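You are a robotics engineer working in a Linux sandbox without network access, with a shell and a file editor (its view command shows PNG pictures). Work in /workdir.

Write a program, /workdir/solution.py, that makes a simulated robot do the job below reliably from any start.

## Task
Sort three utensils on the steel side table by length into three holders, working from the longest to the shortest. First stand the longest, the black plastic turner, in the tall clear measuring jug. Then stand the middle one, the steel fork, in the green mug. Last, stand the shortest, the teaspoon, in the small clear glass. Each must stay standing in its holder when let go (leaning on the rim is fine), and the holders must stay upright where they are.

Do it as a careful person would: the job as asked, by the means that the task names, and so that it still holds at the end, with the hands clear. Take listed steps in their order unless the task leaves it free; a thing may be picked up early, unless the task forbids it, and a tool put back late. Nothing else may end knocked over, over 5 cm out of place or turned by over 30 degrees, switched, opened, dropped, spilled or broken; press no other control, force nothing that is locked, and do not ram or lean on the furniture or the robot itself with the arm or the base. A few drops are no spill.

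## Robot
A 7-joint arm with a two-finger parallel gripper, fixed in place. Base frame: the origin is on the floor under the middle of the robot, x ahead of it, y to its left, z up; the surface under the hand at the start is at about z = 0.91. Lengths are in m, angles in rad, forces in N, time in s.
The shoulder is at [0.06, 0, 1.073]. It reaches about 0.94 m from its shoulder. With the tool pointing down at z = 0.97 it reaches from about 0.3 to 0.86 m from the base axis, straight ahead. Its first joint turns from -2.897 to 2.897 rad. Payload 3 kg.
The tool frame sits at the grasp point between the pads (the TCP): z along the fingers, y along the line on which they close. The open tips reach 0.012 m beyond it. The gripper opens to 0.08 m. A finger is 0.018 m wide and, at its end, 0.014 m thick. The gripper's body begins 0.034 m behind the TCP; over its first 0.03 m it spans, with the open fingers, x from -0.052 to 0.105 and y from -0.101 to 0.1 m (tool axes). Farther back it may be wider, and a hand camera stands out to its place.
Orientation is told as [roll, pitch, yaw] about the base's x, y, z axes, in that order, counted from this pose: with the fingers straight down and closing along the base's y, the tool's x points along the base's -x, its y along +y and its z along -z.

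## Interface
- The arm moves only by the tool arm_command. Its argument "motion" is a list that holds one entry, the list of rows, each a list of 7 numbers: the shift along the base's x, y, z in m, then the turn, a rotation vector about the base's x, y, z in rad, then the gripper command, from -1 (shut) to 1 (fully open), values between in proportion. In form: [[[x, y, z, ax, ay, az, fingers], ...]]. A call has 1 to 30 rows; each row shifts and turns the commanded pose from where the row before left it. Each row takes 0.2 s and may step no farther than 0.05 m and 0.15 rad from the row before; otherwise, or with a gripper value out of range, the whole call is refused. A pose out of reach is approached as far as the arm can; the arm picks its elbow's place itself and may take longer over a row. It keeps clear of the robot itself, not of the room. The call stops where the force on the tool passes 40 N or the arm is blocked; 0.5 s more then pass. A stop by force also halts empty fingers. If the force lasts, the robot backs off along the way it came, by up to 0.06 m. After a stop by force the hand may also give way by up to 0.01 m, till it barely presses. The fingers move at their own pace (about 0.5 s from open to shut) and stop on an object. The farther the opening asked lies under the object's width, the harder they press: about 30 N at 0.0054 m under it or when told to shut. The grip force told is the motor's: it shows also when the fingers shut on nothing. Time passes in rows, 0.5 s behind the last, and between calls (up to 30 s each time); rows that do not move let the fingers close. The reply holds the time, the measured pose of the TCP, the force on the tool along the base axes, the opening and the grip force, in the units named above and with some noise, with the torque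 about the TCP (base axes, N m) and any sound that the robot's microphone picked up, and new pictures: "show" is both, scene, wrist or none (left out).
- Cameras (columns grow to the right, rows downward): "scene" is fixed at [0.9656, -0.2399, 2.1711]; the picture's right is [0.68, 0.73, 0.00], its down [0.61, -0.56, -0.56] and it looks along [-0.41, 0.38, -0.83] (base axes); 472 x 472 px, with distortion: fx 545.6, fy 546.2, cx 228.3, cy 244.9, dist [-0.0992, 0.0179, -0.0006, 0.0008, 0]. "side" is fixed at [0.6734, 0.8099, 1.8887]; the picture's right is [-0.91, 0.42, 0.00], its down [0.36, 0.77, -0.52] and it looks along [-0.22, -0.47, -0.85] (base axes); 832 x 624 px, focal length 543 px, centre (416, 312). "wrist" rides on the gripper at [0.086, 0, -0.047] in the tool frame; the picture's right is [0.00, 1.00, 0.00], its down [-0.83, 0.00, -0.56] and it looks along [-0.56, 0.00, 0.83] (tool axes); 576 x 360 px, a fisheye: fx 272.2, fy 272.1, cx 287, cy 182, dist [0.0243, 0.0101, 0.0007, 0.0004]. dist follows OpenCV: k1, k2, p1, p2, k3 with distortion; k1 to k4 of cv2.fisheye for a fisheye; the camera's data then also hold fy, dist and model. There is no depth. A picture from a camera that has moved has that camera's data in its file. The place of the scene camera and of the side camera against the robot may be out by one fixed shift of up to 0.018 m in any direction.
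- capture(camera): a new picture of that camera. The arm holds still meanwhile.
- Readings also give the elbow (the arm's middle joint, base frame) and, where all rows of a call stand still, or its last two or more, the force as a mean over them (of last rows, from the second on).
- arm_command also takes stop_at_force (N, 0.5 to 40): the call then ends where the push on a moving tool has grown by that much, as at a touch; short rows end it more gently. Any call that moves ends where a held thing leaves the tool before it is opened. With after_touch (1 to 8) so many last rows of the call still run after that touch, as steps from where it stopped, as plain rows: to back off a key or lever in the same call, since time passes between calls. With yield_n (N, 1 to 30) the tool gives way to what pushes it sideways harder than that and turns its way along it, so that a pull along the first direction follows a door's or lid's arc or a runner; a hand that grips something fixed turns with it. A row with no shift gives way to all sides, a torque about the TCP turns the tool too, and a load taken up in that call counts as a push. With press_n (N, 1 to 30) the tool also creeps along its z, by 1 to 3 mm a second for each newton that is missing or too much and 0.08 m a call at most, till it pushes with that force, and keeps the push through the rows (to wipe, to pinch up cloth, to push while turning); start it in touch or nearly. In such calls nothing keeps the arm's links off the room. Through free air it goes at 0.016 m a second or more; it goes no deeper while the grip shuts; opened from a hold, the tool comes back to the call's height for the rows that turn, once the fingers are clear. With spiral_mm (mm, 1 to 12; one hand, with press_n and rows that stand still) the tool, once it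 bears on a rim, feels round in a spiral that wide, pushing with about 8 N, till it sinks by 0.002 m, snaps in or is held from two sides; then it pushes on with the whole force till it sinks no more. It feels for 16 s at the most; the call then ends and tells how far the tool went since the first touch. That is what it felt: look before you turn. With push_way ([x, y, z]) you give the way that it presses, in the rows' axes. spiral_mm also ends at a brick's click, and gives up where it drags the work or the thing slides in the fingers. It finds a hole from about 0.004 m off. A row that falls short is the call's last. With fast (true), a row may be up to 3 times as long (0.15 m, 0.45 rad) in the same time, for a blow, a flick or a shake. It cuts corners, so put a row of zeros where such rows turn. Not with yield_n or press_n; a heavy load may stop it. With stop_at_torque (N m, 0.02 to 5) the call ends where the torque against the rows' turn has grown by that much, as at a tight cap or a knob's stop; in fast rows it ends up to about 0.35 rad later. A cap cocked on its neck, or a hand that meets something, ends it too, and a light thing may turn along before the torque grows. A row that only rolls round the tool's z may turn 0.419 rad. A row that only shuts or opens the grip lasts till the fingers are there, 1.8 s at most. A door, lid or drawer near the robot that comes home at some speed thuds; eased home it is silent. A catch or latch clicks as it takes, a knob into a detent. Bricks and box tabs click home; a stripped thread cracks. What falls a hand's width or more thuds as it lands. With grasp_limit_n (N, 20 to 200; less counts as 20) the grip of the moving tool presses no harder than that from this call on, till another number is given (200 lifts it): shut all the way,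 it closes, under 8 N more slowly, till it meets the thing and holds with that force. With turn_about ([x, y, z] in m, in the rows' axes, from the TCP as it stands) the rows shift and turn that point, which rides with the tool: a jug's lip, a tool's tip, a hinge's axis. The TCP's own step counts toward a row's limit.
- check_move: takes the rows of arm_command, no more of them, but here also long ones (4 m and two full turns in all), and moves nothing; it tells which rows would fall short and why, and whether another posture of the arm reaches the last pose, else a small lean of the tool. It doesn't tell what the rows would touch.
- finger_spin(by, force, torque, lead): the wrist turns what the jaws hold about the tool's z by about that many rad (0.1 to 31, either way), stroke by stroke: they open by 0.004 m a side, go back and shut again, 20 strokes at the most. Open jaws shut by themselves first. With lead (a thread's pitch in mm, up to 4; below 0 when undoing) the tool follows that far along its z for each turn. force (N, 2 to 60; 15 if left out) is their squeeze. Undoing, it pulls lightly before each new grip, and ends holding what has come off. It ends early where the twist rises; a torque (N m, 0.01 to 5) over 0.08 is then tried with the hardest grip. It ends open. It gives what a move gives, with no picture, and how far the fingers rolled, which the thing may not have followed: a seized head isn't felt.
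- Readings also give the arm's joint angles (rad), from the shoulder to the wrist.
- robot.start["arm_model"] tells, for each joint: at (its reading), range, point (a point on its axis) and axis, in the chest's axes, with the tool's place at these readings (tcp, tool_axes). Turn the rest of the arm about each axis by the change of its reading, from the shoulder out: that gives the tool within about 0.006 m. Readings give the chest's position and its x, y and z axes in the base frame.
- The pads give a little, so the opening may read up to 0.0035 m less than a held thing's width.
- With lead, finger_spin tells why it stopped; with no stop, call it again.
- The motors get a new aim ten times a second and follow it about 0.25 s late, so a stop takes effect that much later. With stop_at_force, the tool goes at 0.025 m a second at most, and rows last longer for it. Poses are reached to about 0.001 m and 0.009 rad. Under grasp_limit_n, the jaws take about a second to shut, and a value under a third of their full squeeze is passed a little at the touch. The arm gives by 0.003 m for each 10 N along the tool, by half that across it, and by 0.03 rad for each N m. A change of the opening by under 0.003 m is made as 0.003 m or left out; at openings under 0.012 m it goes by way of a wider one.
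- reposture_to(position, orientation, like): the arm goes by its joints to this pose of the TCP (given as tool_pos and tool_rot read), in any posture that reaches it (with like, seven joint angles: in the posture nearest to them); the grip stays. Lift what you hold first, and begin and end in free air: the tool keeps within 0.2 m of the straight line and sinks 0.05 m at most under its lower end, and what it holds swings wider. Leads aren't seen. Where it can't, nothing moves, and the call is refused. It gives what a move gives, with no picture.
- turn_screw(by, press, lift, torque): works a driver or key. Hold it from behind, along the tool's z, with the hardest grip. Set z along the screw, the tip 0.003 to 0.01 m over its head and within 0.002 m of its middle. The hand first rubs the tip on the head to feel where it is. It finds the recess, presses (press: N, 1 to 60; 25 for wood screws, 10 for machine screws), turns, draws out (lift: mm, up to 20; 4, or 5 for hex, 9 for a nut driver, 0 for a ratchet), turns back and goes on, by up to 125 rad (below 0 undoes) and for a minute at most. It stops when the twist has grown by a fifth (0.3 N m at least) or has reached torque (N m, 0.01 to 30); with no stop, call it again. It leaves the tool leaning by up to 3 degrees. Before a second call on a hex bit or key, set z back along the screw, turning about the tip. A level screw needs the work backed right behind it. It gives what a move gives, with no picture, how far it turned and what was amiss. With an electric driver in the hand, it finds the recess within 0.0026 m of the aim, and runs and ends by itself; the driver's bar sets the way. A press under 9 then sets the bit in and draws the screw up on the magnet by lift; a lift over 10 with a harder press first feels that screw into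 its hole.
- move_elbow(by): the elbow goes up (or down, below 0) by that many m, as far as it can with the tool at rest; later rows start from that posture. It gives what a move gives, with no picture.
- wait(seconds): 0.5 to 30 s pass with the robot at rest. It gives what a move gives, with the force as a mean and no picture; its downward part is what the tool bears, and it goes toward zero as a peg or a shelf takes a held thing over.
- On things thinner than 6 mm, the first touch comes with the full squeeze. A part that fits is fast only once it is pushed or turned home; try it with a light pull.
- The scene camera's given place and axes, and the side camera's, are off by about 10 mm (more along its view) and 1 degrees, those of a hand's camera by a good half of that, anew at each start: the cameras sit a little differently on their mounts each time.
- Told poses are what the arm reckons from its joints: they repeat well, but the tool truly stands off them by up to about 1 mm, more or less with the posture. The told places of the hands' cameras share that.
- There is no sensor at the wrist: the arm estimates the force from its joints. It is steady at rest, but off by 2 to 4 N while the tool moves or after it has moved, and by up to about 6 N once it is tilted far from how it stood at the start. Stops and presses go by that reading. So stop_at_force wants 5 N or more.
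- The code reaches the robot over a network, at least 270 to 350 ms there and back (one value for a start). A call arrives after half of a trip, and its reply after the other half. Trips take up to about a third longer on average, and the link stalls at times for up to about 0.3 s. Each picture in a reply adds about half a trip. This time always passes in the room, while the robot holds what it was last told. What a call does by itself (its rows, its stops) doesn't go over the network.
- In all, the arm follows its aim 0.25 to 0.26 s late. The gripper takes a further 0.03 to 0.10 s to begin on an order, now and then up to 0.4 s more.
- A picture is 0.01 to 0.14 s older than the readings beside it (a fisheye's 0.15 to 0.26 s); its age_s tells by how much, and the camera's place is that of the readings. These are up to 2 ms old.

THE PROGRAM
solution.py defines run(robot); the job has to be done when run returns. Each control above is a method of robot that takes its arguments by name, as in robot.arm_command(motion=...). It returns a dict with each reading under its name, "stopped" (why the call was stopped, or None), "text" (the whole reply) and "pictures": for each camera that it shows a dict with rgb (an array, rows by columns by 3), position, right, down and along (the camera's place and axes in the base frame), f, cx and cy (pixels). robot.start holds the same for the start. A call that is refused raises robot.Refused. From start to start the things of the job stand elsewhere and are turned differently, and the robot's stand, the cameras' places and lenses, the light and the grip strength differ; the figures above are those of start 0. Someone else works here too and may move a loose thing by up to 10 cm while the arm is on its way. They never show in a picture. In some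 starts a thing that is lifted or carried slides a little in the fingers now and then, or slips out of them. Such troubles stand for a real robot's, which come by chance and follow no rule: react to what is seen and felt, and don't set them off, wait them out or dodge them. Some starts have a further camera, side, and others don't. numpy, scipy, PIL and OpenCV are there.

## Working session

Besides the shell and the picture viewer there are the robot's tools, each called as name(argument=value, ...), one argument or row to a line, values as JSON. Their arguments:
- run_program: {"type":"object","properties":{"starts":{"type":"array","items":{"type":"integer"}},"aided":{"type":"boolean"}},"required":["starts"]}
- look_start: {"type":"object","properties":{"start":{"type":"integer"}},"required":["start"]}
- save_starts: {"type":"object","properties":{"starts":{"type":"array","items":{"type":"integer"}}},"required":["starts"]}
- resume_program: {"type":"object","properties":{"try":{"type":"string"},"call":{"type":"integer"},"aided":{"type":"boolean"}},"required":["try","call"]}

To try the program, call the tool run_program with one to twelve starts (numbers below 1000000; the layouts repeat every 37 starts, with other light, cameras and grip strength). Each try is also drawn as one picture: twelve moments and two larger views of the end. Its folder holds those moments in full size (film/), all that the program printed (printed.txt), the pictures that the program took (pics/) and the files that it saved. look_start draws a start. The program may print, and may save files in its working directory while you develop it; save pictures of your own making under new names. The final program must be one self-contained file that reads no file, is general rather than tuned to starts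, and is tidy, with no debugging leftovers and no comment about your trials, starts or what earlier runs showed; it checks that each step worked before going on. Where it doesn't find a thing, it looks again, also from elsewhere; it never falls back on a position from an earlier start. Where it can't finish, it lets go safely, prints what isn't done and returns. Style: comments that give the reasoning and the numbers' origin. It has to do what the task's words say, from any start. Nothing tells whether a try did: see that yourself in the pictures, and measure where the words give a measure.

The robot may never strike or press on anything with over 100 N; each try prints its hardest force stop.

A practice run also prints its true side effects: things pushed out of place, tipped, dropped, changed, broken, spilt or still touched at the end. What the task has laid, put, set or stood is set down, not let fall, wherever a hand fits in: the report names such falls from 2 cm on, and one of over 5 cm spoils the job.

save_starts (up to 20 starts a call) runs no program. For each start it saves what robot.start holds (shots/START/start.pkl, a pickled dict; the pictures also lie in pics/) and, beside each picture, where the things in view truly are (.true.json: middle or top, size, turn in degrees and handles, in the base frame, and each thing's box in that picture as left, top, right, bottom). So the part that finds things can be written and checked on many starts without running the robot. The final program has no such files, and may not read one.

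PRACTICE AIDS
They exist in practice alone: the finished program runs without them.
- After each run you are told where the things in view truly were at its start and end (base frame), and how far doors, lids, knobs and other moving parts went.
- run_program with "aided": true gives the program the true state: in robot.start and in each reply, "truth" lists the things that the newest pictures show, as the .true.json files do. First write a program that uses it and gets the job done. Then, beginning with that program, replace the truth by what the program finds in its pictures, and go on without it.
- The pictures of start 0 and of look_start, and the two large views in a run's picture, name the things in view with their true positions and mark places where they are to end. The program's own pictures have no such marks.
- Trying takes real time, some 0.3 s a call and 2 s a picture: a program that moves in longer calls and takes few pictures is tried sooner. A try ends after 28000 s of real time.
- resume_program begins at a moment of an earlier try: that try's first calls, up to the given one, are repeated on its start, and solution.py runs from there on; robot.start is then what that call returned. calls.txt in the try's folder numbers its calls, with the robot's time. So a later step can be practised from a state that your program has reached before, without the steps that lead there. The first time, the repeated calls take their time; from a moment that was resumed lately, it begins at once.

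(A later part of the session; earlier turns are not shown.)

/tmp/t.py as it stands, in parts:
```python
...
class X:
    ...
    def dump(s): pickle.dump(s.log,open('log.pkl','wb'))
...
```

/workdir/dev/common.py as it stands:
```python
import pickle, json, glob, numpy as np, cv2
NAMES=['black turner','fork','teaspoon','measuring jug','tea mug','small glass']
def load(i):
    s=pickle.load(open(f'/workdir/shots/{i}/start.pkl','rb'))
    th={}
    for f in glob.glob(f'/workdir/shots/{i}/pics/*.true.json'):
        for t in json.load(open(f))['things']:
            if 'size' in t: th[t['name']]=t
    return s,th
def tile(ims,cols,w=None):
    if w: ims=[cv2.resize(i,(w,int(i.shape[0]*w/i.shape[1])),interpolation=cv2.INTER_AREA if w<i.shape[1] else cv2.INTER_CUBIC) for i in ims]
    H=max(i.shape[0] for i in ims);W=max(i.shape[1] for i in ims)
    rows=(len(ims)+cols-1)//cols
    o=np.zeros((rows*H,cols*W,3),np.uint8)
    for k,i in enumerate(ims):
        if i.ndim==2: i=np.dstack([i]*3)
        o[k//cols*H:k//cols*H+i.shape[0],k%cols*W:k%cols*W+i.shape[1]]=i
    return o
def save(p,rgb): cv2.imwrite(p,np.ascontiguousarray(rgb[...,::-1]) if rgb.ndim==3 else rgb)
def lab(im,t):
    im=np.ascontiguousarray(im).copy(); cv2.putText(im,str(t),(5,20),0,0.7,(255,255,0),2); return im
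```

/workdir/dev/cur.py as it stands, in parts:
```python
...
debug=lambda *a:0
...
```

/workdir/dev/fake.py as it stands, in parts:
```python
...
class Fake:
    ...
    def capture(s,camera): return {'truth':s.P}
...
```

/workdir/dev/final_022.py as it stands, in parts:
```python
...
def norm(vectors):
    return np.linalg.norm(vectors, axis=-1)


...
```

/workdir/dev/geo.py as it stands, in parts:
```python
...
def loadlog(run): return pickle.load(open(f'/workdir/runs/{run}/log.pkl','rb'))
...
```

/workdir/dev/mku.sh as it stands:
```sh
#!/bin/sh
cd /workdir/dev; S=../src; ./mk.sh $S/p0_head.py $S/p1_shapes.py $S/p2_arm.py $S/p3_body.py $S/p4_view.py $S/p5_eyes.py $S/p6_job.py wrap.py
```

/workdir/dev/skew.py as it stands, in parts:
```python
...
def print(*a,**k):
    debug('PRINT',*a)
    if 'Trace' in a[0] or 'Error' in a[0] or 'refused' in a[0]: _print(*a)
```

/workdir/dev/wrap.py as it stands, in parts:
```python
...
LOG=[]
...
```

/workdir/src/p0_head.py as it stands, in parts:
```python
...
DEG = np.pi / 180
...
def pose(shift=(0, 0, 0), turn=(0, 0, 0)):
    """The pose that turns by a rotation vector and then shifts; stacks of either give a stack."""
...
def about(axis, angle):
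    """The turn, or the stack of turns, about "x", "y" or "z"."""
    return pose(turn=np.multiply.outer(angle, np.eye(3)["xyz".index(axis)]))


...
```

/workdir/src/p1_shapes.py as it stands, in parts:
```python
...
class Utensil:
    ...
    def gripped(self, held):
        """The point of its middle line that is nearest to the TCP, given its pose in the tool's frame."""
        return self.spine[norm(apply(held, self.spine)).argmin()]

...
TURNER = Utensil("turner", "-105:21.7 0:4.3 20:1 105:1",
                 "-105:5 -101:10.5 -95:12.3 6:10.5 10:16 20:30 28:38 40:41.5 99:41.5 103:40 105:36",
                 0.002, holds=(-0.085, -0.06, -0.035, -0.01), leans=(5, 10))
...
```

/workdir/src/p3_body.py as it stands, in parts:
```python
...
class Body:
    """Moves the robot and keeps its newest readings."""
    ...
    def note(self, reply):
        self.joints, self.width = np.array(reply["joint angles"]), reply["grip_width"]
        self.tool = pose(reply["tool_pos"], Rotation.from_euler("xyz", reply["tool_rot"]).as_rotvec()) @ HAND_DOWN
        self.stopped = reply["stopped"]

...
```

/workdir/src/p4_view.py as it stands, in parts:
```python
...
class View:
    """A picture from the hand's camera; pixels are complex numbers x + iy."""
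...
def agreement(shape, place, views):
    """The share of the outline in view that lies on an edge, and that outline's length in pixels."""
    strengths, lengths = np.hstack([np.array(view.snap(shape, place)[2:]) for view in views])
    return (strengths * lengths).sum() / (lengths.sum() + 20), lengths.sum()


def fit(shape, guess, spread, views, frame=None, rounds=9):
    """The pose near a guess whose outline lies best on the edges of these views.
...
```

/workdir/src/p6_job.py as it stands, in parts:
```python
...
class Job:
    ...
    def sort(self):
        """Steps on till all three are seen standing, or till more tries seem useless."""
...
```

View /workdir/dev/s223.png

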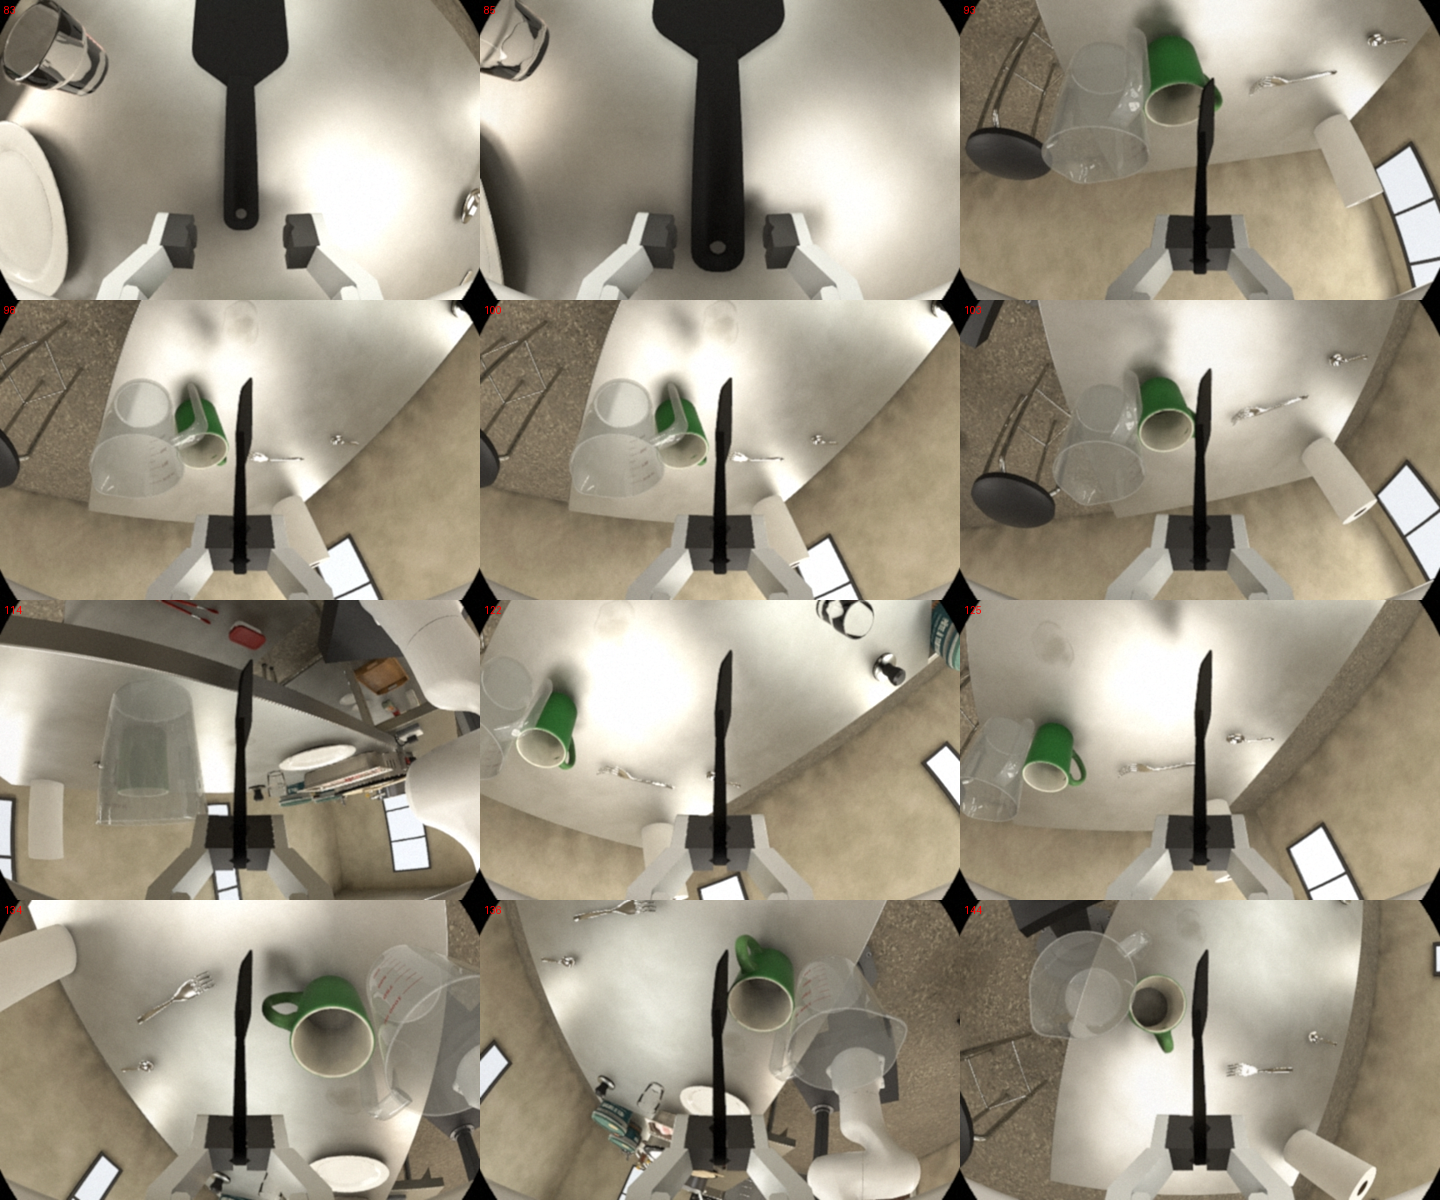

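```bash
cd /workdir/dev; cat wrap.py; cat mk.sh; cat geo.py | head -40; cat ../src/p5_eyes.py | sed -n 130,235p
```

```text
import pickle, time, traceback
LOG=[]
np.set_printoptions(suppress=True)
def debug(*a):
    with open('debug.txt','a') as f: _print(len(LOG)-1,*a,file=f)
class Rec:
    def __init__(s,r): s._r=r; s.start=r.start; s.Refused=r.Refused; LOG.append(('start',{},r.start))
    def __getattr__(s,n):
        def f(**k):
            o=getattr(s._r,n)(**k); LOG.append((n,k,o)); return o
        return f
_run=run
_print=print
def print(*a,**k):
    if not k: debug('PRINT',*a)
    _print(*a,**k)
def run(robot):
    t=time.process_time()
    try: _run(Rec(robot))
    except Exception: print(traceback.format_exc()[-350:])
    finally:
        debug('cpu',round(time.process_time()-t)); pickle.dump(LOG,open('log.pkl','wb'))
#!/bin/sh
cd /workdir/dev; cat "$@" > /workdir/solution.py
import numpy as np, cv2, pickle
from scipy.spatial.transform import Rotation as Rot
from scipy.optimize import least_squares
Z=np.array([0,0,1.])
class Cam:
    def __init__(s,p,corr=None):
        s.p=p; s.rgb=p['rgb']; s.set(corr)
    def set(s,corr):
        p=s.p; R=np.c_[p['right'],p['down'],p['along']]; R=Rot.from_matrix(R).as_matrix(); c=np.array(p['position'],float)
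        if corr is not None: c=c+R@corr[:3]; R=R@Rot.from_rotvec(corr[3:]).as_matrix()
        s.R,s.c=R,c; return s
    def proj(s,P):
        p=s.p; X=(np.asarray(P)-s.c)@s.R; r=np.hypot(X[...,0],X[...,1])+1e-12; d=p.get('dist')
        if p.get('model')=='fisheye':
            t=np.arctan2(r,X[...,2]); k=t*(1+d[0]*t**2+d[1]*t**4+d[2]*t**6+d[3]*t**8)/r; x,y=X[...,0]*k,X[...,1]*k
        else:
            x,y=X[...,0]/X[...,2],X[...,1]/X[...,2]
            if d is not None:
                r2=x*x+y*y; k=1+d[0]*r2+d[1]*r2**2+d[4]*r2**3
                x,y=x*k+2*d[2]*x*y+d[3]*(r2+2*x*x),y*k+d[2]*(r2+2*y*y)+2*d[3]*x*y
        return np.stack([p['cx']+p['f']*x,p['cy']+p.get('fy',p['f'])*y],-1)
    def ray(s,uv):
        p=s.p; uv=np.array(uv,float).reshape(-1,1,2); K=np.array([[p['f'],0,p['cx']],[0,p.get('fy',p['f']),p['cy']],[0,0,1]])
        n=cv2.fisheye.undistortPoints(uv,K,np.array(p['dist'])) if p.get('model')=='fisheye' else cv2.undistortPoints(uv,K,p.get('dist'))
        n=n.reshape(-1,2); return np.c_[n,np.ones(len(n))]@s.R.T
    def hit(s,uv,z):
        r=s.ray(uv); return s.c+r*((z-s.c[2])/r[:,2])[:,None]
    def warp(s,o,ex,ey,w,h,img=None):
        g=np.array(o)+np.arange(w)[None,:,None]*np.array(ex)+np.arange(h)[:,None,None]*np.array(ey)
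        uv=s.proj(g).astype(np.float32); return cv2.remap(s.rgb if img is None else img,uv[...,0],uv[...,1],cv2.INTER_CUBIC)
def loadlog(run): return pickle.load(open(f'/workdir/runs/{run}/log.pkl','rb'))
from scipy.ndimage import map_coordinates
def grad(rgb,s=.7):
    g=cv2.GaussianBlur(np.log(rgb.astype(np.float32).mean(2)+20),(0,0),s)
    return cv2.Sobel(g,-1,1,0)/8,cv2.Sobel(g,-1,0,1)/8
def ring(c,r,z,n=120):
    a=np.arange(n)*2*np.pi/n; return np.c_[c[0]+r*np.cos(a),c[1]+r*np.sin(a),np.full(n,z)],np.c_[-np.sin(a),np.cos(a),0*a]
def snap(cam,P,T,reach,thr=.01):
    if not hasattr(cam,'g'): cam.g=grad(cam.rgb)
    u=cam.proj(P); t=cam.proj(P+1e-4*T)-u; t/=np.linalg.norm(t,axis=1)[:,None]; n=np.c_[-t[:,1],t[:,0]]
        _, place = max(tries, key=lambda one: one[0])
        debug('search', shape.name, np.round(place[:3, 3], 3), np.round(likeness(shape, place, views), 2), [round(one[0], 2).item() for one in tries])
        return place, likeness(shape, place, views)[0]

    def follow(self, shape, view):
        """Refits a thing near its known place; tells whether the picture shows it there.

        Only edges count, since from close by the table's own highlights outshine the steel's.
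        """
        views = self.views_for(shape, [view])
        place = fit(shape, self.places[shape], on_table(shape, 0.005), views)
        share, length = agreement(shape, place, views)
        debug('follow', shape.name, round(share, 2), round(likeness(shape, place, views)[0], 2), round(length), round(1e3 * apart(shape, place, self.places[shape]), 1))
        if share < 2 * CHANCE or length < 120:
            return False
        # Pushed along its length, a utensil still covers a part of its old outline.
        for shift in np.linspace(-0.1, 0.1, 16) if shape in PAIRS else ():
            pushed = pose(shift * heading(bearing(place[:3, 0]))) @ place
            rival = fit(shape, pushed, on_table(shape, 0.004), views, rounds=5)
            if (apart(shape, place, rival) > 0.025
                    and evidence(*agreement(shape, rival, views)) > 1.08 * evidence(share, length)):
                debug('rival', agreement(shape, rival, views), apart(shape, place, rival))
                return False
        self.places[shape] = place
        return True

    def confirm(self, shape, view):
        """As `follow`, for a thing that has just been found, which must also look its part."""
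        # Black is plain on any ground.  Steel may be faint or overhang the table, so the bar for it
        # sinks as other matches are ruled out; the looks before a grip test it again.
        least = 0.5 if shape is TURNER else PLAUSIBLE
        if shape in STEEL:
            least = max(0.25, 0.32 - 0.02 * len(self.spurned))
        if self.follow(shape, view) and likeness(shape, self.places[shape], self.views_for(shape, [view]))[0] > least:
            self.spurned, self.close_ups[shape] = [], view
            return True
        self.spurned.append(self.places[shape])
        return False

    def tell_apart(self):
        """Fork and teaspoon each fit a part of the other, so they are also tried the other way round."""
        def merits():
            return sum(self.merit(shape, self.places[shape], self.views_for(shape, views)) for shape in STEEL)

        if all(shape in self.places for shape in STEEL):
            views = [self.close_ups[shape] for shape in STEEL]
            before, found = merits(), {shape: self.places.pop(shape) for shape in STEEL}
            for shape, other in zip(STEEL, STEEL[::-1]):
                self.places[shape], _ = self.search(shape, views, around(found[other]))
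            debug('apart', round(before, 2), round(merits(), 2))
            if merits() < 1.05 * before:
                self.places.update(found)

    def gone(self, holder, view):
        """Whether a picture that ought to show a holder at its place plainly does not."""
        views = self.views_for(holder, [view])
        place = fit(holder, self.places[holder], (0.002, 0.002, 0.002, 0, 0, 0), views)
        share, length = agreement(holder, place, views)
        if length > 150 and share < 0.35: debug('gone?', holder.name, round(share, 2), round(length))
        # The less of it is in view, the likelier it is that something merely hides that part.
        return length > 150 and share < np.interp(length, (150, 400), (0.12, 0.22))

    # -------------------------------- utensils off the table

    def in_hand(self, shape, held, view):
        """A utensil's pose in the tool's frame, which is `held` unless the picture tells otherwise.

        One picture shows a swing between the pads mostly as a change in size, so a new pose is
        taken only where it fits clearly better than the old one does within the camera's errors.
        """
        before = view.tool @ held
        pads = before @ pose(shape.gripped(held))

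        def tried(swing, spread):
            return fit(shape, pads @ about("y", swing * DEG) @ np.linalg.inv(pads) @ before, spread, [view], pads)

        def score(place):
            return agreement(shape, place, [view])[0] - 3 * apart(shape, place, before)

        # The rounded handle may also roll between the pads, by 15 degrees or so.
        kept = agreement(shape, tried(0, (0.001, 0.001, 0.0015, 0.25, 0.012, 0.01)), [view])[0]
        place = max((tried(swing, (0.005, 0.001, 0.002, 0.25, 0.05, 0.01)) for swing in (0, -8, 8, -16, 16, -26, 26)),
                    key=score)
        debug('hand', round(kept, 2), round(score(place), 2), round(1e3 * apart(shape, place, before)))
        return np.linalg.inv(view.tool) @ place if score(place) > max(kept + 0.05, 2 * CHANCE) else held

    def stands(self, shape, views):
        """Whether these views, taken from different sides, show the utensil standing in its holder."""
        holder = PAIRS[shape]
        if holder.wall == "opaque":
            views = [view.without({holder: self.places[holder]}) for view in views]
        guesses = self.places[holder] @ shape.leaning_in(holder)

        def total(shares, lengths):
            # No view counts for more than 200 pixels of outline, so that all have to agree.
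            return evidence(shares, np.minimum(lengths, 200)).sum(0)

        on_edges, in_view = np.swapaxes([view.overlap(shape, guesses, 0.002) for view in views], 0, 1)
        scores, tries = total(on_edges / (in_view + 20), in_view), []
        for _ in range(5):
            guess = guesses[scores.argmax()]
            scores[apart(shape, guess, guesses) < 0.015] = -np.inf
            place = fit(shape, guess, (0.003, 0.003, 0.003, 0.25, 0.04, 0.04), views, guess)
            tries.append((total(*np.transpose([agreement(shape, place, [view]) for view in views])), place))
        best, place = max(tries, key=lambda one: one[0])
        debug('stands', shape.name, round(best, 1), np.round([agreement(shape, place, [view]) for view in views], 2).tolist())
```

```bash
cd /workdir/dev; ./mku.sh; python - <<'E'
s=open('/workdir/solution.py').read()
s=s.replace("            o=getattr(s._r,n)(**k); LOG","            if len(LOG)>85: raise Cap()\n            o=getattr(s._r,n)(**k); LOG")
s=s.replace("class Rec:","class Cap(BaseException): pass\nclass Rec:")
s=s.replace("    except Exception: print(traceback","    except Cap: pass\n    except Exception: print(traceback")
open('/workdir/solution.py','w').write(s)
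E
tail -25 ../solution.py | head -14
```

```text
import pickle, time, traceback
LOG=[]
np.set_printoptions(suppress=True)
def debug(*a):
    with open('debug.txt','a') as f: _print(len(LOG)-1,*a,file=f)
class Cap(BaseException): pass
class Rec:
    def __init__(s,r): s._r=r; s.start=r.start; s.Refused=r.Refused; LOG.append(('start',{},r.start))
    def __getattr__(s,n):
        def f(**k):
            if len(LOG)>85: raise Cap()
            o=getattr(s._r,n)(**k); LOG.append((n,k,o)); return o
        return f
_run=run
```

run_program(
  starts=[223],
  aided=true,
)

```text
start 223: the program ran to its end; ended at 230 s after 85 calls; force stops 0; side effects: none; picture: runs/024_start223/film.png
truly, at the start (base frame, m): black turner middle [0.222, 0.323, 0.932], turned -85.0 degrees; measuring jug middle [0.473, 0.031, 0.982], turned 103.0 degrees; fork middle [0.723, 0.206, 0.921], turned -123.0 degrees; tea mug middle [0.548, 0.21, 0.957], turned 0.0 degrees; teaspoon middle [0.764, 0.419, 0.917], turned -129.0 degrees; small glass middle [0.322, 0.522, 0.95], turned 117.0 degrees
truly, at the end (base frame, m): black turner middle [0.471, 0.483, 0.923], turned -89.0 degrees; measuring jug middle [0.473, 0.031, 0.982], turned 103.0 degrees; fork middle [0.723, 0.206, 0.921], turned -123.0 degrees; tea mug middle [0.548, 0.21, 0.957], turned 0.0 degrees; teaspoon middle [0.764, 0.419, 0.917], turned -129.0 degrees; small glass middle [0.322, 0.522, 0.95], turned 117.0 degrees; white dish middle [0.207, 0.372, 0.921], turned 135.0 degrees; greasing pad middle [0.403, 0.757, 0.942], turned 135.0 degrees; cured ham slice middle [0.087, 0.532, 0.953], its own corners [[0.105, 0.572, 0.953], [0.046, 0.515, 0.951], [0.068, 0.488, 0.957], [0.13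, 0.548, 0.955]], 64% lying open; ham slice middle [0.142, 0.655, 0.95], its own corners [[0.199, 0.651, 0.95], [0.136, 0.713, 0.95], [0.082, 0.678, 0.95], [0.152, 0.597, 0.95]], 100% lying open; ham slice middle [0.149, 0.67, 0.956], its own corners [[0.185, 0.655, 0.956], [0.119, 0.702, 0.954], [0.102, 0.678, 0.958], [0.161, 0.63, 0.953]], 30% lying open; ham slice middle [0.114, 0.623, 0.958], its own corners [[0.155, 0.601, 0.952], [0.082, 0.658, 0.95], [0.078, 0.653, 0.953], [0.163, 0.597, 0.955]], 28% lying open
Trouble: the utensil slipped out of the fingers.
```

```bash
cd /workdir; cat runs/024_start223/debug.txt | grep -E "pick|shut|lay|laid|inland|PRINT|down|follow" | tail -14; cat > solution.py <<'E'
import pickle
def run(robot):
    s=robot.start
    pickle.dump(s,open('s.pkl','wb'))
    print({k:s[k] for k in ('clock','tool_pos','tool_rot','grip_width','finger_force','joint angles','stopped')})
    for c in ('scene','side','wrist'):
        try: r=robot.capture(camera=c)
        except robot.Refused: continue
        pickle.dump(r,open(c+'.pkl','wb'))
E
```

```text
49 down None [-1.   0.   0.1]
50 shut 0.0247
50 inland [0.012 0.012 0.   ] False
51 lay 353 102 1.6
58 laid None [-0.2  0.1  0.5]
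60 pick turner 0 0.69 [[0.574, -0.0, -0.819], [-0.085, 0.0, 0.018]]
66 follow turner 0.89 0.89 620 0.5
68 follow turner 0.66 0.66 746 1.1
69 down None [ 0.5  0.6 -0.2]
70 shut 0.025
70 inland [0. 0. 0.] True
71 PRINT Trouble: the utensil slipped out of the fingers.
82 follow turner 0.86 0.86 461 0.8
82 pick turner 2 0.94 [[0.454, -0.0, -0.891], [-0.085, -0.0, 0.018]]
```

resume_program(
  try="023_start223",
  call=71,
  aided=true,
)

```text
start 223: the program ran to its end; ended at 193 s after 3 calls; force stops 0; side effects: turner is still touched; picture: runs/025_start223/film.png
truly, at the start (base frame, m): black turner middle [0.222, 0.323, 0.932], turned -85.0 degrees; measuring jug middle [0.473, 0.031, 0.982], turned 103.0 degrees; fork middle [0.723, 0.206, 0.921], turned -123.0 degrees; tea mug middle [0.548, 0.21, 0.957], turned 0.0 degrees; teaspoon middle [0.764, 0.419, 0.917], turned -129.0 degrees; small glass middle [0.322, 0.522, 0.95], turned 117.0 degrees
truly, at the end (base frame, m): black turner middle [0.471, 0.49, 1.002], turned -90.0 degrees; measuring jug middle [0.473, 0.031, 0.982], turned 103.0 degrees; fork middle [0.723, 0.206, 0.921], turned -123.0 degrees; tea mug middle [0.548, 0.21, 0.957], turned 0.0 degrees; teaspoon middle [0.764, 0.419, 0.917], turned -129.0 degrees; small glass middle [0.322, 0.522, 0.95], turned 117.0 degrees; white dish middle [0.207, 0.372, 0.921], turned 135.0 degrees; greasing pad middle [0.403, 0.757, 0.942], turned 135.0 degrees; cured ham slice middle [0.087, 0.532, 0.953], its own corners [[0.105, 0.572, 0.953], [0.046, 0.515, 0.951], [0.068, 0.488, 0.957], [0.13, 0.548, 0.955]], 64% lying open; ham slice middle [0.142, 0.655, 0.95], its own corners [[0.199, 0.651, 0.95], [0.136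, 0.713, 0.95], [0.082, 0.678, 0.95], [0.152, 0.597, 0.95]], 100% lying open; ham slice middle [0.149, 0.67, 0.956], its own corners [[0.185, 0.655, 0.956], [0.119, 0.702, 0.954], [0.102, 0.678, 0.958], [0.161, 0.63, 0.953]], 30% lying open; ham slice middle [0.114, 0.623, 0.958], its own corners [[0.155, 0.601, 0.952], [0.082, 0.658, 0.95], [0.078, 0.653, 0.953], [0.163, 0.597, 0.955]], 28% lying open; drain shelf middle [0.073, 0.591, 0.931], turned 133.0 degrees; ham slice middle [0.072, 0.592, 0.95], its own corners [[0.132, 0.574, 0.95], [0.066, 0.649, 0.95], [0.015, 0.613, 0.95], [0.077, 0.533, 0.95]], 100% lying open; ham pan middle [0.073, 0.591, 0.943], turned 133.0 degrees
{'clock': 190.7, 'tool_pos': [0.4715, 0.4043, 1.0081], 'tool_rot': [0.002, 0.614, -1.564], 'grip_width': 0.025, 'finger_force': 43.1, 'joint angles': [0.754, 0.049, -0.031, 2.286, 0.927, 0.574, 1.548], 'stopped': None}
```

resume_program(
  try="023_start223",
  call=72,
  aided=true,
)

```text
start 223: the program ran to its end; ended at 196 s after 3 calls; force stops 0; side effects: turner is still touched; picture: runs/026_start223/film.png
truly, at the start (base frame, m): black turner middle [0.222, 0.323, 0.932], turned -85.0 degrees; measuring jug middle [0.473, 0.031, 0.982], turned 103.0 degrees; fork middle [0.723, 0.206, 0.921], turned -123.0 degrees; tea mug middle [0.548, 0.21, 0.957], turned 0.0 degrees; teaspoon middle [0.764, 0.419, 0.917], turned -129.0 degrees; small glass middle [0.322, 0.522, 0.95], turned 117.0 degrees
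truly, at the end (base frame, m): black turner middle [0.492, 0.28, 1.017], turned -154.0 degrees; measuring jug middle [0.473, 0.031, 0.982], turned 103.0 degrees; fork middle [0.723, 0.206, 0.921], turned -123.0 degrees; tea mug middle [0.548, 0.21, 0.957], turned 0.0 degrees; teaspoon middle [0.764, 0.419, 0.917], turned -129.0 degrees; small glass middle [0.322, 0.522, 0.95], turned 117.0 degrees; white dish middle [0.207, 0.372, 0.921], turned 135.0 degrees
{'clock': 193.9, 'tool_pos': [0.455, 0.2811, 1.1126], 'tool_rot': [0.293, 0.234, -1.051], 'grip_width': 0.0053, 'finger_force': 43.1, 'joint angles': [0.567, -0.368, 0.002, 2.447, 0.302, 0.773, 1.468], 'stopped': None}
```

resume_program(
  try="023_start223",
  call=73,
  aided=true,
)

```text
start 223: the program ran to its end; ended at 198 s after 3 calls; force stops 0; side effects: tea mug was pushed out of place; turner is still touched; picture: runs/027_start223/film.png
truly, at the start (base frame, m): black turner middle [0.222, 0.323, 0.932], turned -85.0 degrees; measuring jug middle [0.473, 0.031, 0.982], turned 103.0 degrees; fork middle [0.723, 0.206, 0.921], turned -123.0 degrees; tea mug middle [0.548, 0.21, 0.957], turned 0.0 degrees; teaspoon middle [0.764, 0.419, 0.917], turned -129.0 degrees; small glass middle [0.322, 0.522, 0.95], turned 117.0 degrees
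truly, at the end (base frame, m): black turner middle [0.505, 0.17, 1.084], turned -179.0 degrees; measuring jug middle [0.473, 0.031, 0.982], turned 103.0 degrees; fork middle [0.723, 0.206, 0.921], turned -123.0 degrees; tea mug middle [0.573, 0.106, 0.957], turned 2.0 degrees; teaspoon middle [0.764, 0.419, 0.917], turned -129.0 degrees; small glass middle [0.322, 0.522, 0.95], turned 117.0 degrees; white dish middle [0.207, 0.372, 0.921], turned 135.0 degrees
{'clock': 195.8, 'tool_pos': [0.4423, 0.1886, 1.1625], 'tool_rot': [0.305, -0.236, -0.859], 'grip_width': 0.0053, 'finger_force': 43.1, 'joint angles': [0.483, -0.62, 0.021, 2.536, -0.187, 0.883, 1.419], 'stopped': None}
```

```bash
cd /workdir; cp dev/final_022.py solution.py; cd dev; export OMP_NUM_THREADS=1; python - <<'E'
from geo import *
import glob
rows=[]
for d in sorted(glob.glob('../runs/0[012]*_start*')):
    b=int(d.split('/')[-1][:3])
    if b<9 or b>21: continue
    try: L=loadlog(d.split('/')[-1])
    except Exception as e: continue
    held=None
    for i,(n,k,o) in enumerate(L):
        w=o.get('grip_width')
        if w is None: continue
        shut = n=='arm_command' and k['motion'][0][-1][-1]<=-0.999
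        opened = n=='arm_command' and not shut
        R=Rot.from_euler('xyz',o['tool_rot']).as_matrix()@np.diag([-1,1,-1]); p=np.array(o['tool_pos'])
        T={t['name']:np.array(t['centre']) for t in o.get('truth') or [] if t['name'] in('black turner','fork','teaspoon')}
        if held is None and shut and w>0.0006 and T:
            nm=min(T,key=lambda x:np.linalg.norm(T[x]-p)); held=[d[8:],i,nm,R.T@(T[nm]-p),0,0,w,w]
        elif held and (opened or w<=0.0006):
            rows.append(held); held=None
        elif held and held[2] in T and n=='capture' and o['finger_force']>5:
            v=R.T@(T[held[2]]-p); dv=np.linalg.norm(v-held[3])
            if dv>held[4]: held[4]=dv; held[5]=np.degrees(np.arccos(v@held[3]/np.linalg.norm(v)/np.linalg.norm(held[3]))); held[7]=w
print(len(rows), sum(r[4]>0 for r in rows))
for r in sorted(rows,key=lambda r:-r[4])[:12]: print(r[0],r[1],r[2],'%.1f mm %.0f deg'%(r[4]*1e3,r[5]),r[6],r[7])
for t in (25,26,27):
    s=pickle.load(open(f'../runs/0{t}_start223/wrist.pkl','rb')); R=Rot.from_euler('xyz',s['tool_rot']).as_matrix()@np.diag([-1,1,-1])
    print([ (np.round(R.T@(np.array(x['centre'])-s['tool_pos']),3),x['tilt']) for x in s['truth'] if x['name']=='black turner'])
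E
grep -n "on_edge\|\.load\|thickness" ../src/*.py | cut -c1-150
```

```text
458 0
009_start10 34 black turner 0.0 mm 0 deg 0.0246 0.0246
009_start10 53 black turner 0.0 mm 0 deg 0.025 0.025
009_start10 85 fork 0.0 mm 0 deg 0.0077 0.0077
009_start10 100 fork 0.0 mm 0 deg 0.008 0.008
009_start10 133 teaspoon 0.0 mm 0 deg 0.0067 0.0067
009_start10 151 teaspoon 0.0 mm 0 deg 0.0064 0.0064
009_start14 36 black turner 0.0 mm 0 deg 0.0246 0.0246
009_start14 54 black turner 0.0 mm 0 deg 0.0249 0.0249
009_start14 82 fork 0.0 mm 0 deg 0.0081 0.0081
009_start14 100 fork 0.0 mm 0 deg 0.0078 0.0078
009_start14 129 teaspoon 0.0 mm 0 deg 0.0067 0.0067
009_start15 57 black turner 0.0 mm 0 deg 0.0246 0.0246
../src/p1_shapes.py:120:    def __init__(self, name, heights, halves, thickness, holds, leans, slits=(), keel=()):
../src/p1_shapes.py:121:        self.name, self.thickness, self.holds, self.leans = name, thickness, holds, leans
../src/p1_shapes.py:188:        return pose((0, 0, TABLE + self.thickness / 2 - lowest[best])) @ turns[best]
../src/p3_body.py:14:        self.load = NO_LOAD
../src/p3_body.py:45:        if len(self.load) and not self.gripping():
../src/p3_body.py:55:        return self.arm.clearance(postures, obstacles, self.opening, self.load)
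../src/p3_body.py:86:        if len(self.load):
../src/p3_body.py:87:            lengths *= 1 + 2 * risk(apply(tools[:, 1:], self.load[:, :3].mean(0)[None])[..., 0, :])
../src/p4_view.py:83:            cv2.polylines(self.free, [hull], True, 0, thickness=5)  # an edge is about that many pixels wide
../src/p4_view.py:91:            view.free *= cv2.polylines(cv2.fillPoly(np.zeros_like(self.free), ring, 1), ring, True, 0, thickness=5)
../src/p4_view.py:187:        on_edges, in_view = np.sum([view.overlap(shape, places, slack) for view in views], 0)
../src/p4_view.py:188:        scores = on_edges / (in_view.mean() + 20) - 0.004 * (steps ** 2).sum(1)
../src/p5_eyes.py:227:        on_edges, in_view = np.swapaxes([view.overlap(shape, guesses, 0.002) for view in views], 0, 1)
../src/p5_eyes.py:228:        scores, tries = total(on_edges / (in_view + 20), in_view), []
../src/p6_job.py:61:    edges += (heights[0] + shape.thickness / 2 - edges[:, 2].min()) * UP - edges[-1] * [1, 1, 0]
../src/p6_job.py:111:        self.body.load = shape.balls(held) if shape else NO_LOAD
../src/p6_job.py:113:    def on_edge(self):
../src/p6_job.py:115:        return self.body.width < self.in_hand.thickness + 0.001
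../src/p6_job.py:149:        for plan in self.plans(tools[:, None], costs, opening=self.body.opening, load=self.body.load, most=30)[:8]:
../src/p6_job.py:344:                                       np.array([plan.cost for plan in regrips]), load=self.body.load)
../src/p6_job.py:355:        if self.on_edge():
../src/p6_job.py:440:        elif shape is self.next_utensil() and not self.on_edge() and (plan := self.plan_stand(shape, self.held)):Traceback (most recent call last):
  File "<stdin>", line 27, in <module>
KeyError: 'tool_rot'
```

```bash
cd /workdir/dev; export OMP_NUM_THREADS=1; cat > swing.py <<'E'
from geo import *
import glob,sys
rows=[]
for d in sorted(glob.glob('../runs/0*_start*')):
    b=int(d.split('/')[-1][:3])
    if b<int(sys.argv[1]) or b>int(sys.argv[2]): continue
    try: L=loadlog(d.split('/')[-1])
    except Exception as e: continue
    held=None
    for i,(n,k,o) in enumerate(L):
        if 'grip_width' in o:
            w=o['grip_width']; f=o['finger_force']
            R=Rot.from_euler('xyz',o['tool_rot']).as_matrix()@np.diag([-1,1,-1]); p=np.array(o['tool_pos'])
        shut = n=='arm_command' and k['motion'][0][-1][-1]<=-0.999
        opened = n=='arm_command' and not shut
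        T={t['name']:np.array(t['centre']) for t in o.get('truth') or [] if t['name'] in('black turner','fork','teaspoon')}
        if held is None and shut and w>0.0006 and T:
            nm=min(T,key=lambda x:np.linalg.norm(T[x]-p)); held=[d[8:],i,nm,R.T@(T[nm]-p),0,0,w,w,0]
        elif held and (opened or w<=0.0006):
            rows.append(held); held=None
        elif held and held[2] in T and n=='capture' and f>5:
            v=R.T@(T[held[2]]-p); dv=np.linalg.norm(v-held[3])
            if dv>held[4]: held[4]=dv; held[5]=np.degrees(np.arccos(v@held[3]/np.linalg.norm(v)/np.linalg.norm(held[3]))); held[7]=w; held[8]=i
print(len(rows), sum(r[4]>0 for r in rows))
for r in sorted(rows,key=lambda r:-r[4])[:12]: print(r[0],r[1],r[8],r[2],'%.1f mm %.0f deg'%(r[4]*1e3,r[5]),r[6],r[7])
E
python swing.py 9 21; python - <<'E'
from geo import *
for t in (25,26,27):
    s=pickle.load(open(f'../runs/0{t}_start223/s.pkl','rb')); c=pickle.load(open(f'../runs/0{t}_start223/wrist.pkl','rb')); R=Rot.from_euler('xyz',s['tool_rot']).as_matrix()@np.diag([-1,1,-1])
    print([ (np.round(R.T@(np.array(x['centre'])-s['tool_pos']),3),x['tilt']) for x in c['truth'] if x['name']=='black turner'], list(s.keys()) if t==25 else '')
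E
```

```text
458 246
016_start26 69 83 teaspoon 736.7 mm 140 deg 0.0251 0.0251
012_start4 95 104 teaspoon 534.8 mm 127 deg 0.025 0.025
018_start67 141 157 teaspoon 7.9 mm 10 deg 0.0068 0.0062
016_start33 208 216 teaspoon 6.2 mm 7 deg 0.0064 0.0062
012_start16 101 134 fork 6.1 mm 12 deg 0.0084 0.0084
019_start92 249 263 teaspoon 6.0 mm 9 deg 0.0065 0.0015
013_start21 147 158 teaspoon 5.5 mm 9 deg 0.0066 0.0063
016_start30 133 142 fork 5.5 mm 11 deg 0.0078 0.0077
016_start34 186 200 teaspoon 5.3 mm 7 deg 0.0064 0.0062
016_start26 121 132 fork 5.3 mm 10 deg 0.0084 0.008
021_start63 133 149 teaspoon 5.2 mm 4 deg 0.0066 0.0062
019_start52 141 148 teaspoon 5.2 mm 5 deg 0.0065 0.0065
[(array([ 0.067, -0.   ,  0.054]), 1)] ['stopped', 'text', 'clock', 'tool_pos', 'tool_rot', 'ft_force', 'moment', 'grip_width', 'finger_force', 'joint angles', 'elbow', "joints allow a turn about the tool's z of", 'chest position', 'chest axes', 'truth', 'pictures', 'arm_model']
[(array([-0.041,  0.005,  0.094]), 66)] 
[(array([-0.035,  0.007,  0.096]), 64)] 
```

```bash
cd /workdir/dev; python - <<'E'
import glob,numpy as np
v={}
for f in sorted(glob.glob('../runs/0[12]*_start*/debug.txt')):
    b=int(f.split('/')[2][:3])
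    if b<16: continue
    nm=None
    for l in open(f):
        t=l.split()
        if len(t)>2 and t[1]=='pick': nm=t[2]
        if len(t)>3 and t[1]=='hand': v.setdefault(nm,[]).append((max(float(t[2]),float(t[3])),f.split('/')[2],t[0]))
for nm,x in v.items():
    x.sort(); print(nm,len(x),np.round(np.percentile([a[0] for a in x],[1,5,25,50]),2),x[:5])
E
grep -n "^CHANCE\|^PLAUSIBLE" ../src/*.py; export OMP_NUM_THREADS=1; cat cur.py; python - <<'E'
import pickle,numpy as np,sys
sys.path.insert(0,'/workdir')
from solution import *
import solution as S
s=pickle.load(open('../runs/025_start223/s.pkl','rb'))
class R: start=s
b=Body(R); 
lying=pose((0.471,0.49,0.08))@about('z',np.pi/2)@TURNER.rests[0]; held=np.linalg.inv(b.tool)@lying
for t in (25,26,27):
    s=pickle.load(open(f'../runs/0{t}_start223/s.pkl','rb')); c=pickle.load(open(f'../runs/0{t}_start223/wrist.pkl','rb')); b.note(s)
    v=View(c['pictures']['wrist'],b.tool,b.width,np.eye(4))
    before=v.tool@held; pads=before@pose(TURNER.gripped(held))
    print(t,[round(float(agreement(TURNER,fit(TURNER,pads@about('y',sw*DEG)@np.linalg.inv(pads)@before,(0.005,0.001,0.002,0.25,0.05,0.01),[v],pads),[v])[0]),2) for sw in (0,-8,8,-16,16,-26,26)])
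E
```

```text
turner 122 [0.73 0.77 0.81 0.83] [(0.72, '018_start51', '81'), (0.72, '021_start70', '86'), (0.75, '018_start45', '76'), (0.76, '016_start28', '93'), (0.77, '016_start27', '74')]
fork 120 [0.47 0.51 0.57 0.6 ] [(0.44, '019_start39', '97'), (0.46, '016_start34', '132'), (0.49, '020_start58', '113'), (0.49, '021_start153', '145'), (0.5, '016_start30', '146')]
teaspoon 117 [0.39 0.44 0.5  0.54] [(0.36, '019_start92', '261'), (0.39, '016_start34', '194'), (0.4, '018_start49', '161'), (0.4, '021_start61', '159'), (0.43, '019_start41', '188')]
../src/p5_eyes.py:7:CHANCE, PLAUSIBLE = 0.15, 0.35
import sys,pickle,glob,time,numpy as np
from geo import loadlog
from common import lab,tile,save
src=''.join(open(f'/workdir/src/{n}.py').read() for n in 'p0_head p1_shapes p2_arm p3_body p4_view p5_eyes p6_job'.split())
debug=lambda *a:0
exec(src)
np.set_printoptions(suppress=True,precision=3,linewidth=160)
SH={x.name:x for x in (JUG,MUG,GLASS,DISH,PAD,ROLL,TRAY,TURNER,FORK,SPOON)}
TRUE={'black turner':TURNER,'fork':FORK,'teaspoon':SPOON,'measuring jug':JUG,'tea mug':MUG,'small glass':GLASS}
def truth(L,upto):
    T={}
    for n,k,o in L[:upto+1]:
        for t in o.get('truth') or []:
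            if t['name'] in TRUE: T[TRUE[t['name']]]=t
    return T
class End(BaseException): pass
class Replay:
    class Refused(Exception): pass
    def __init__(s,run): s.L=loadlog(run); s.start=s.L[0][2]; s.i=0
    def __getattr__(s,n):
        def f(**k):
            if s.i+1>=len(s.L): raise End('log ends')
            m,kk,o=s.L[s.i+1]
            if m!=n: raise End(f'parts at {s.i+1}')
            s.i+=1; return o
        return f
def crop(v,sh,place,size=200,gamma=.8,dots=True,r=None):
    m,n,l=v.trace(sh,place[None]); m=m[0]; c=complex((m.real.min()+m.real.max())/2,(m.imag.min()+m.imag.max())/2); r=r or max(np.ptp(m.real),np.ptp(m.imag))*.75+5
    k=size/(2*r); M=np.array([[k,0,size/2-k*c.real],[0,k,size/2-k*c.imag]])
    im=cv2.warpAffine(np.uint8(255*(v.rgb/255)**gamma*(.6+.4*v.free[...,None])),M,(size,size),flags=cv2.INTER_CUBIC)
    if dots:
        for p,ll in zip(m[::4],l[0][::4]):
            q=(p-c)*k+size/2*(1+1j)
            if abs(q)<1e4: cv2.circle(im,(int(q.real*16),int(q.imag*16)),14,(255,0,0) if ll>0 else (0,0,255),-1,cv2.LINE_AA,4)
    return im
def surveys(pat='*'):
    for f in sorted(glob.glob(f'sv/{pat}.pkl')):
        d=pickle.load(open(f,'rb')); E=Eyes.__new__(Eyes); E.places={SH[k]:p for k,p in d['places'].items()}; E.correction=d['corr']; E.spurned=[]
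        yield f[3:-4].replace('_start','.'),E,[View(p,t,w,d['corr']) for p,t,w in d['views']],{SH[k]:t for k,t in d['truth'].items()},d
def true_pose(sh,t,V):
    return max((fit(sh,pose((*t['centre'][:2],0))@about('z',(t['yaw']+a)*DEG)@sh.rests[0],on_table(sh,.003),V) for a in (0,180)),key=lambda p:merit(sh,p,V))
def merit(sh,p,V): s,l=likeness(sh,p,V); return (s-CHANCE)*l**.25
25 [0.73, 0.73, 0.83, 0.72, 0.58, 0.74, 0.36]
26 [0.23, 0.2, 0.17, 0.25, 0.18, 0.19, 0.18]
27 [0.25, 0.28, 0.33, 0.35, 0.18, 0.4, 0.14]
```

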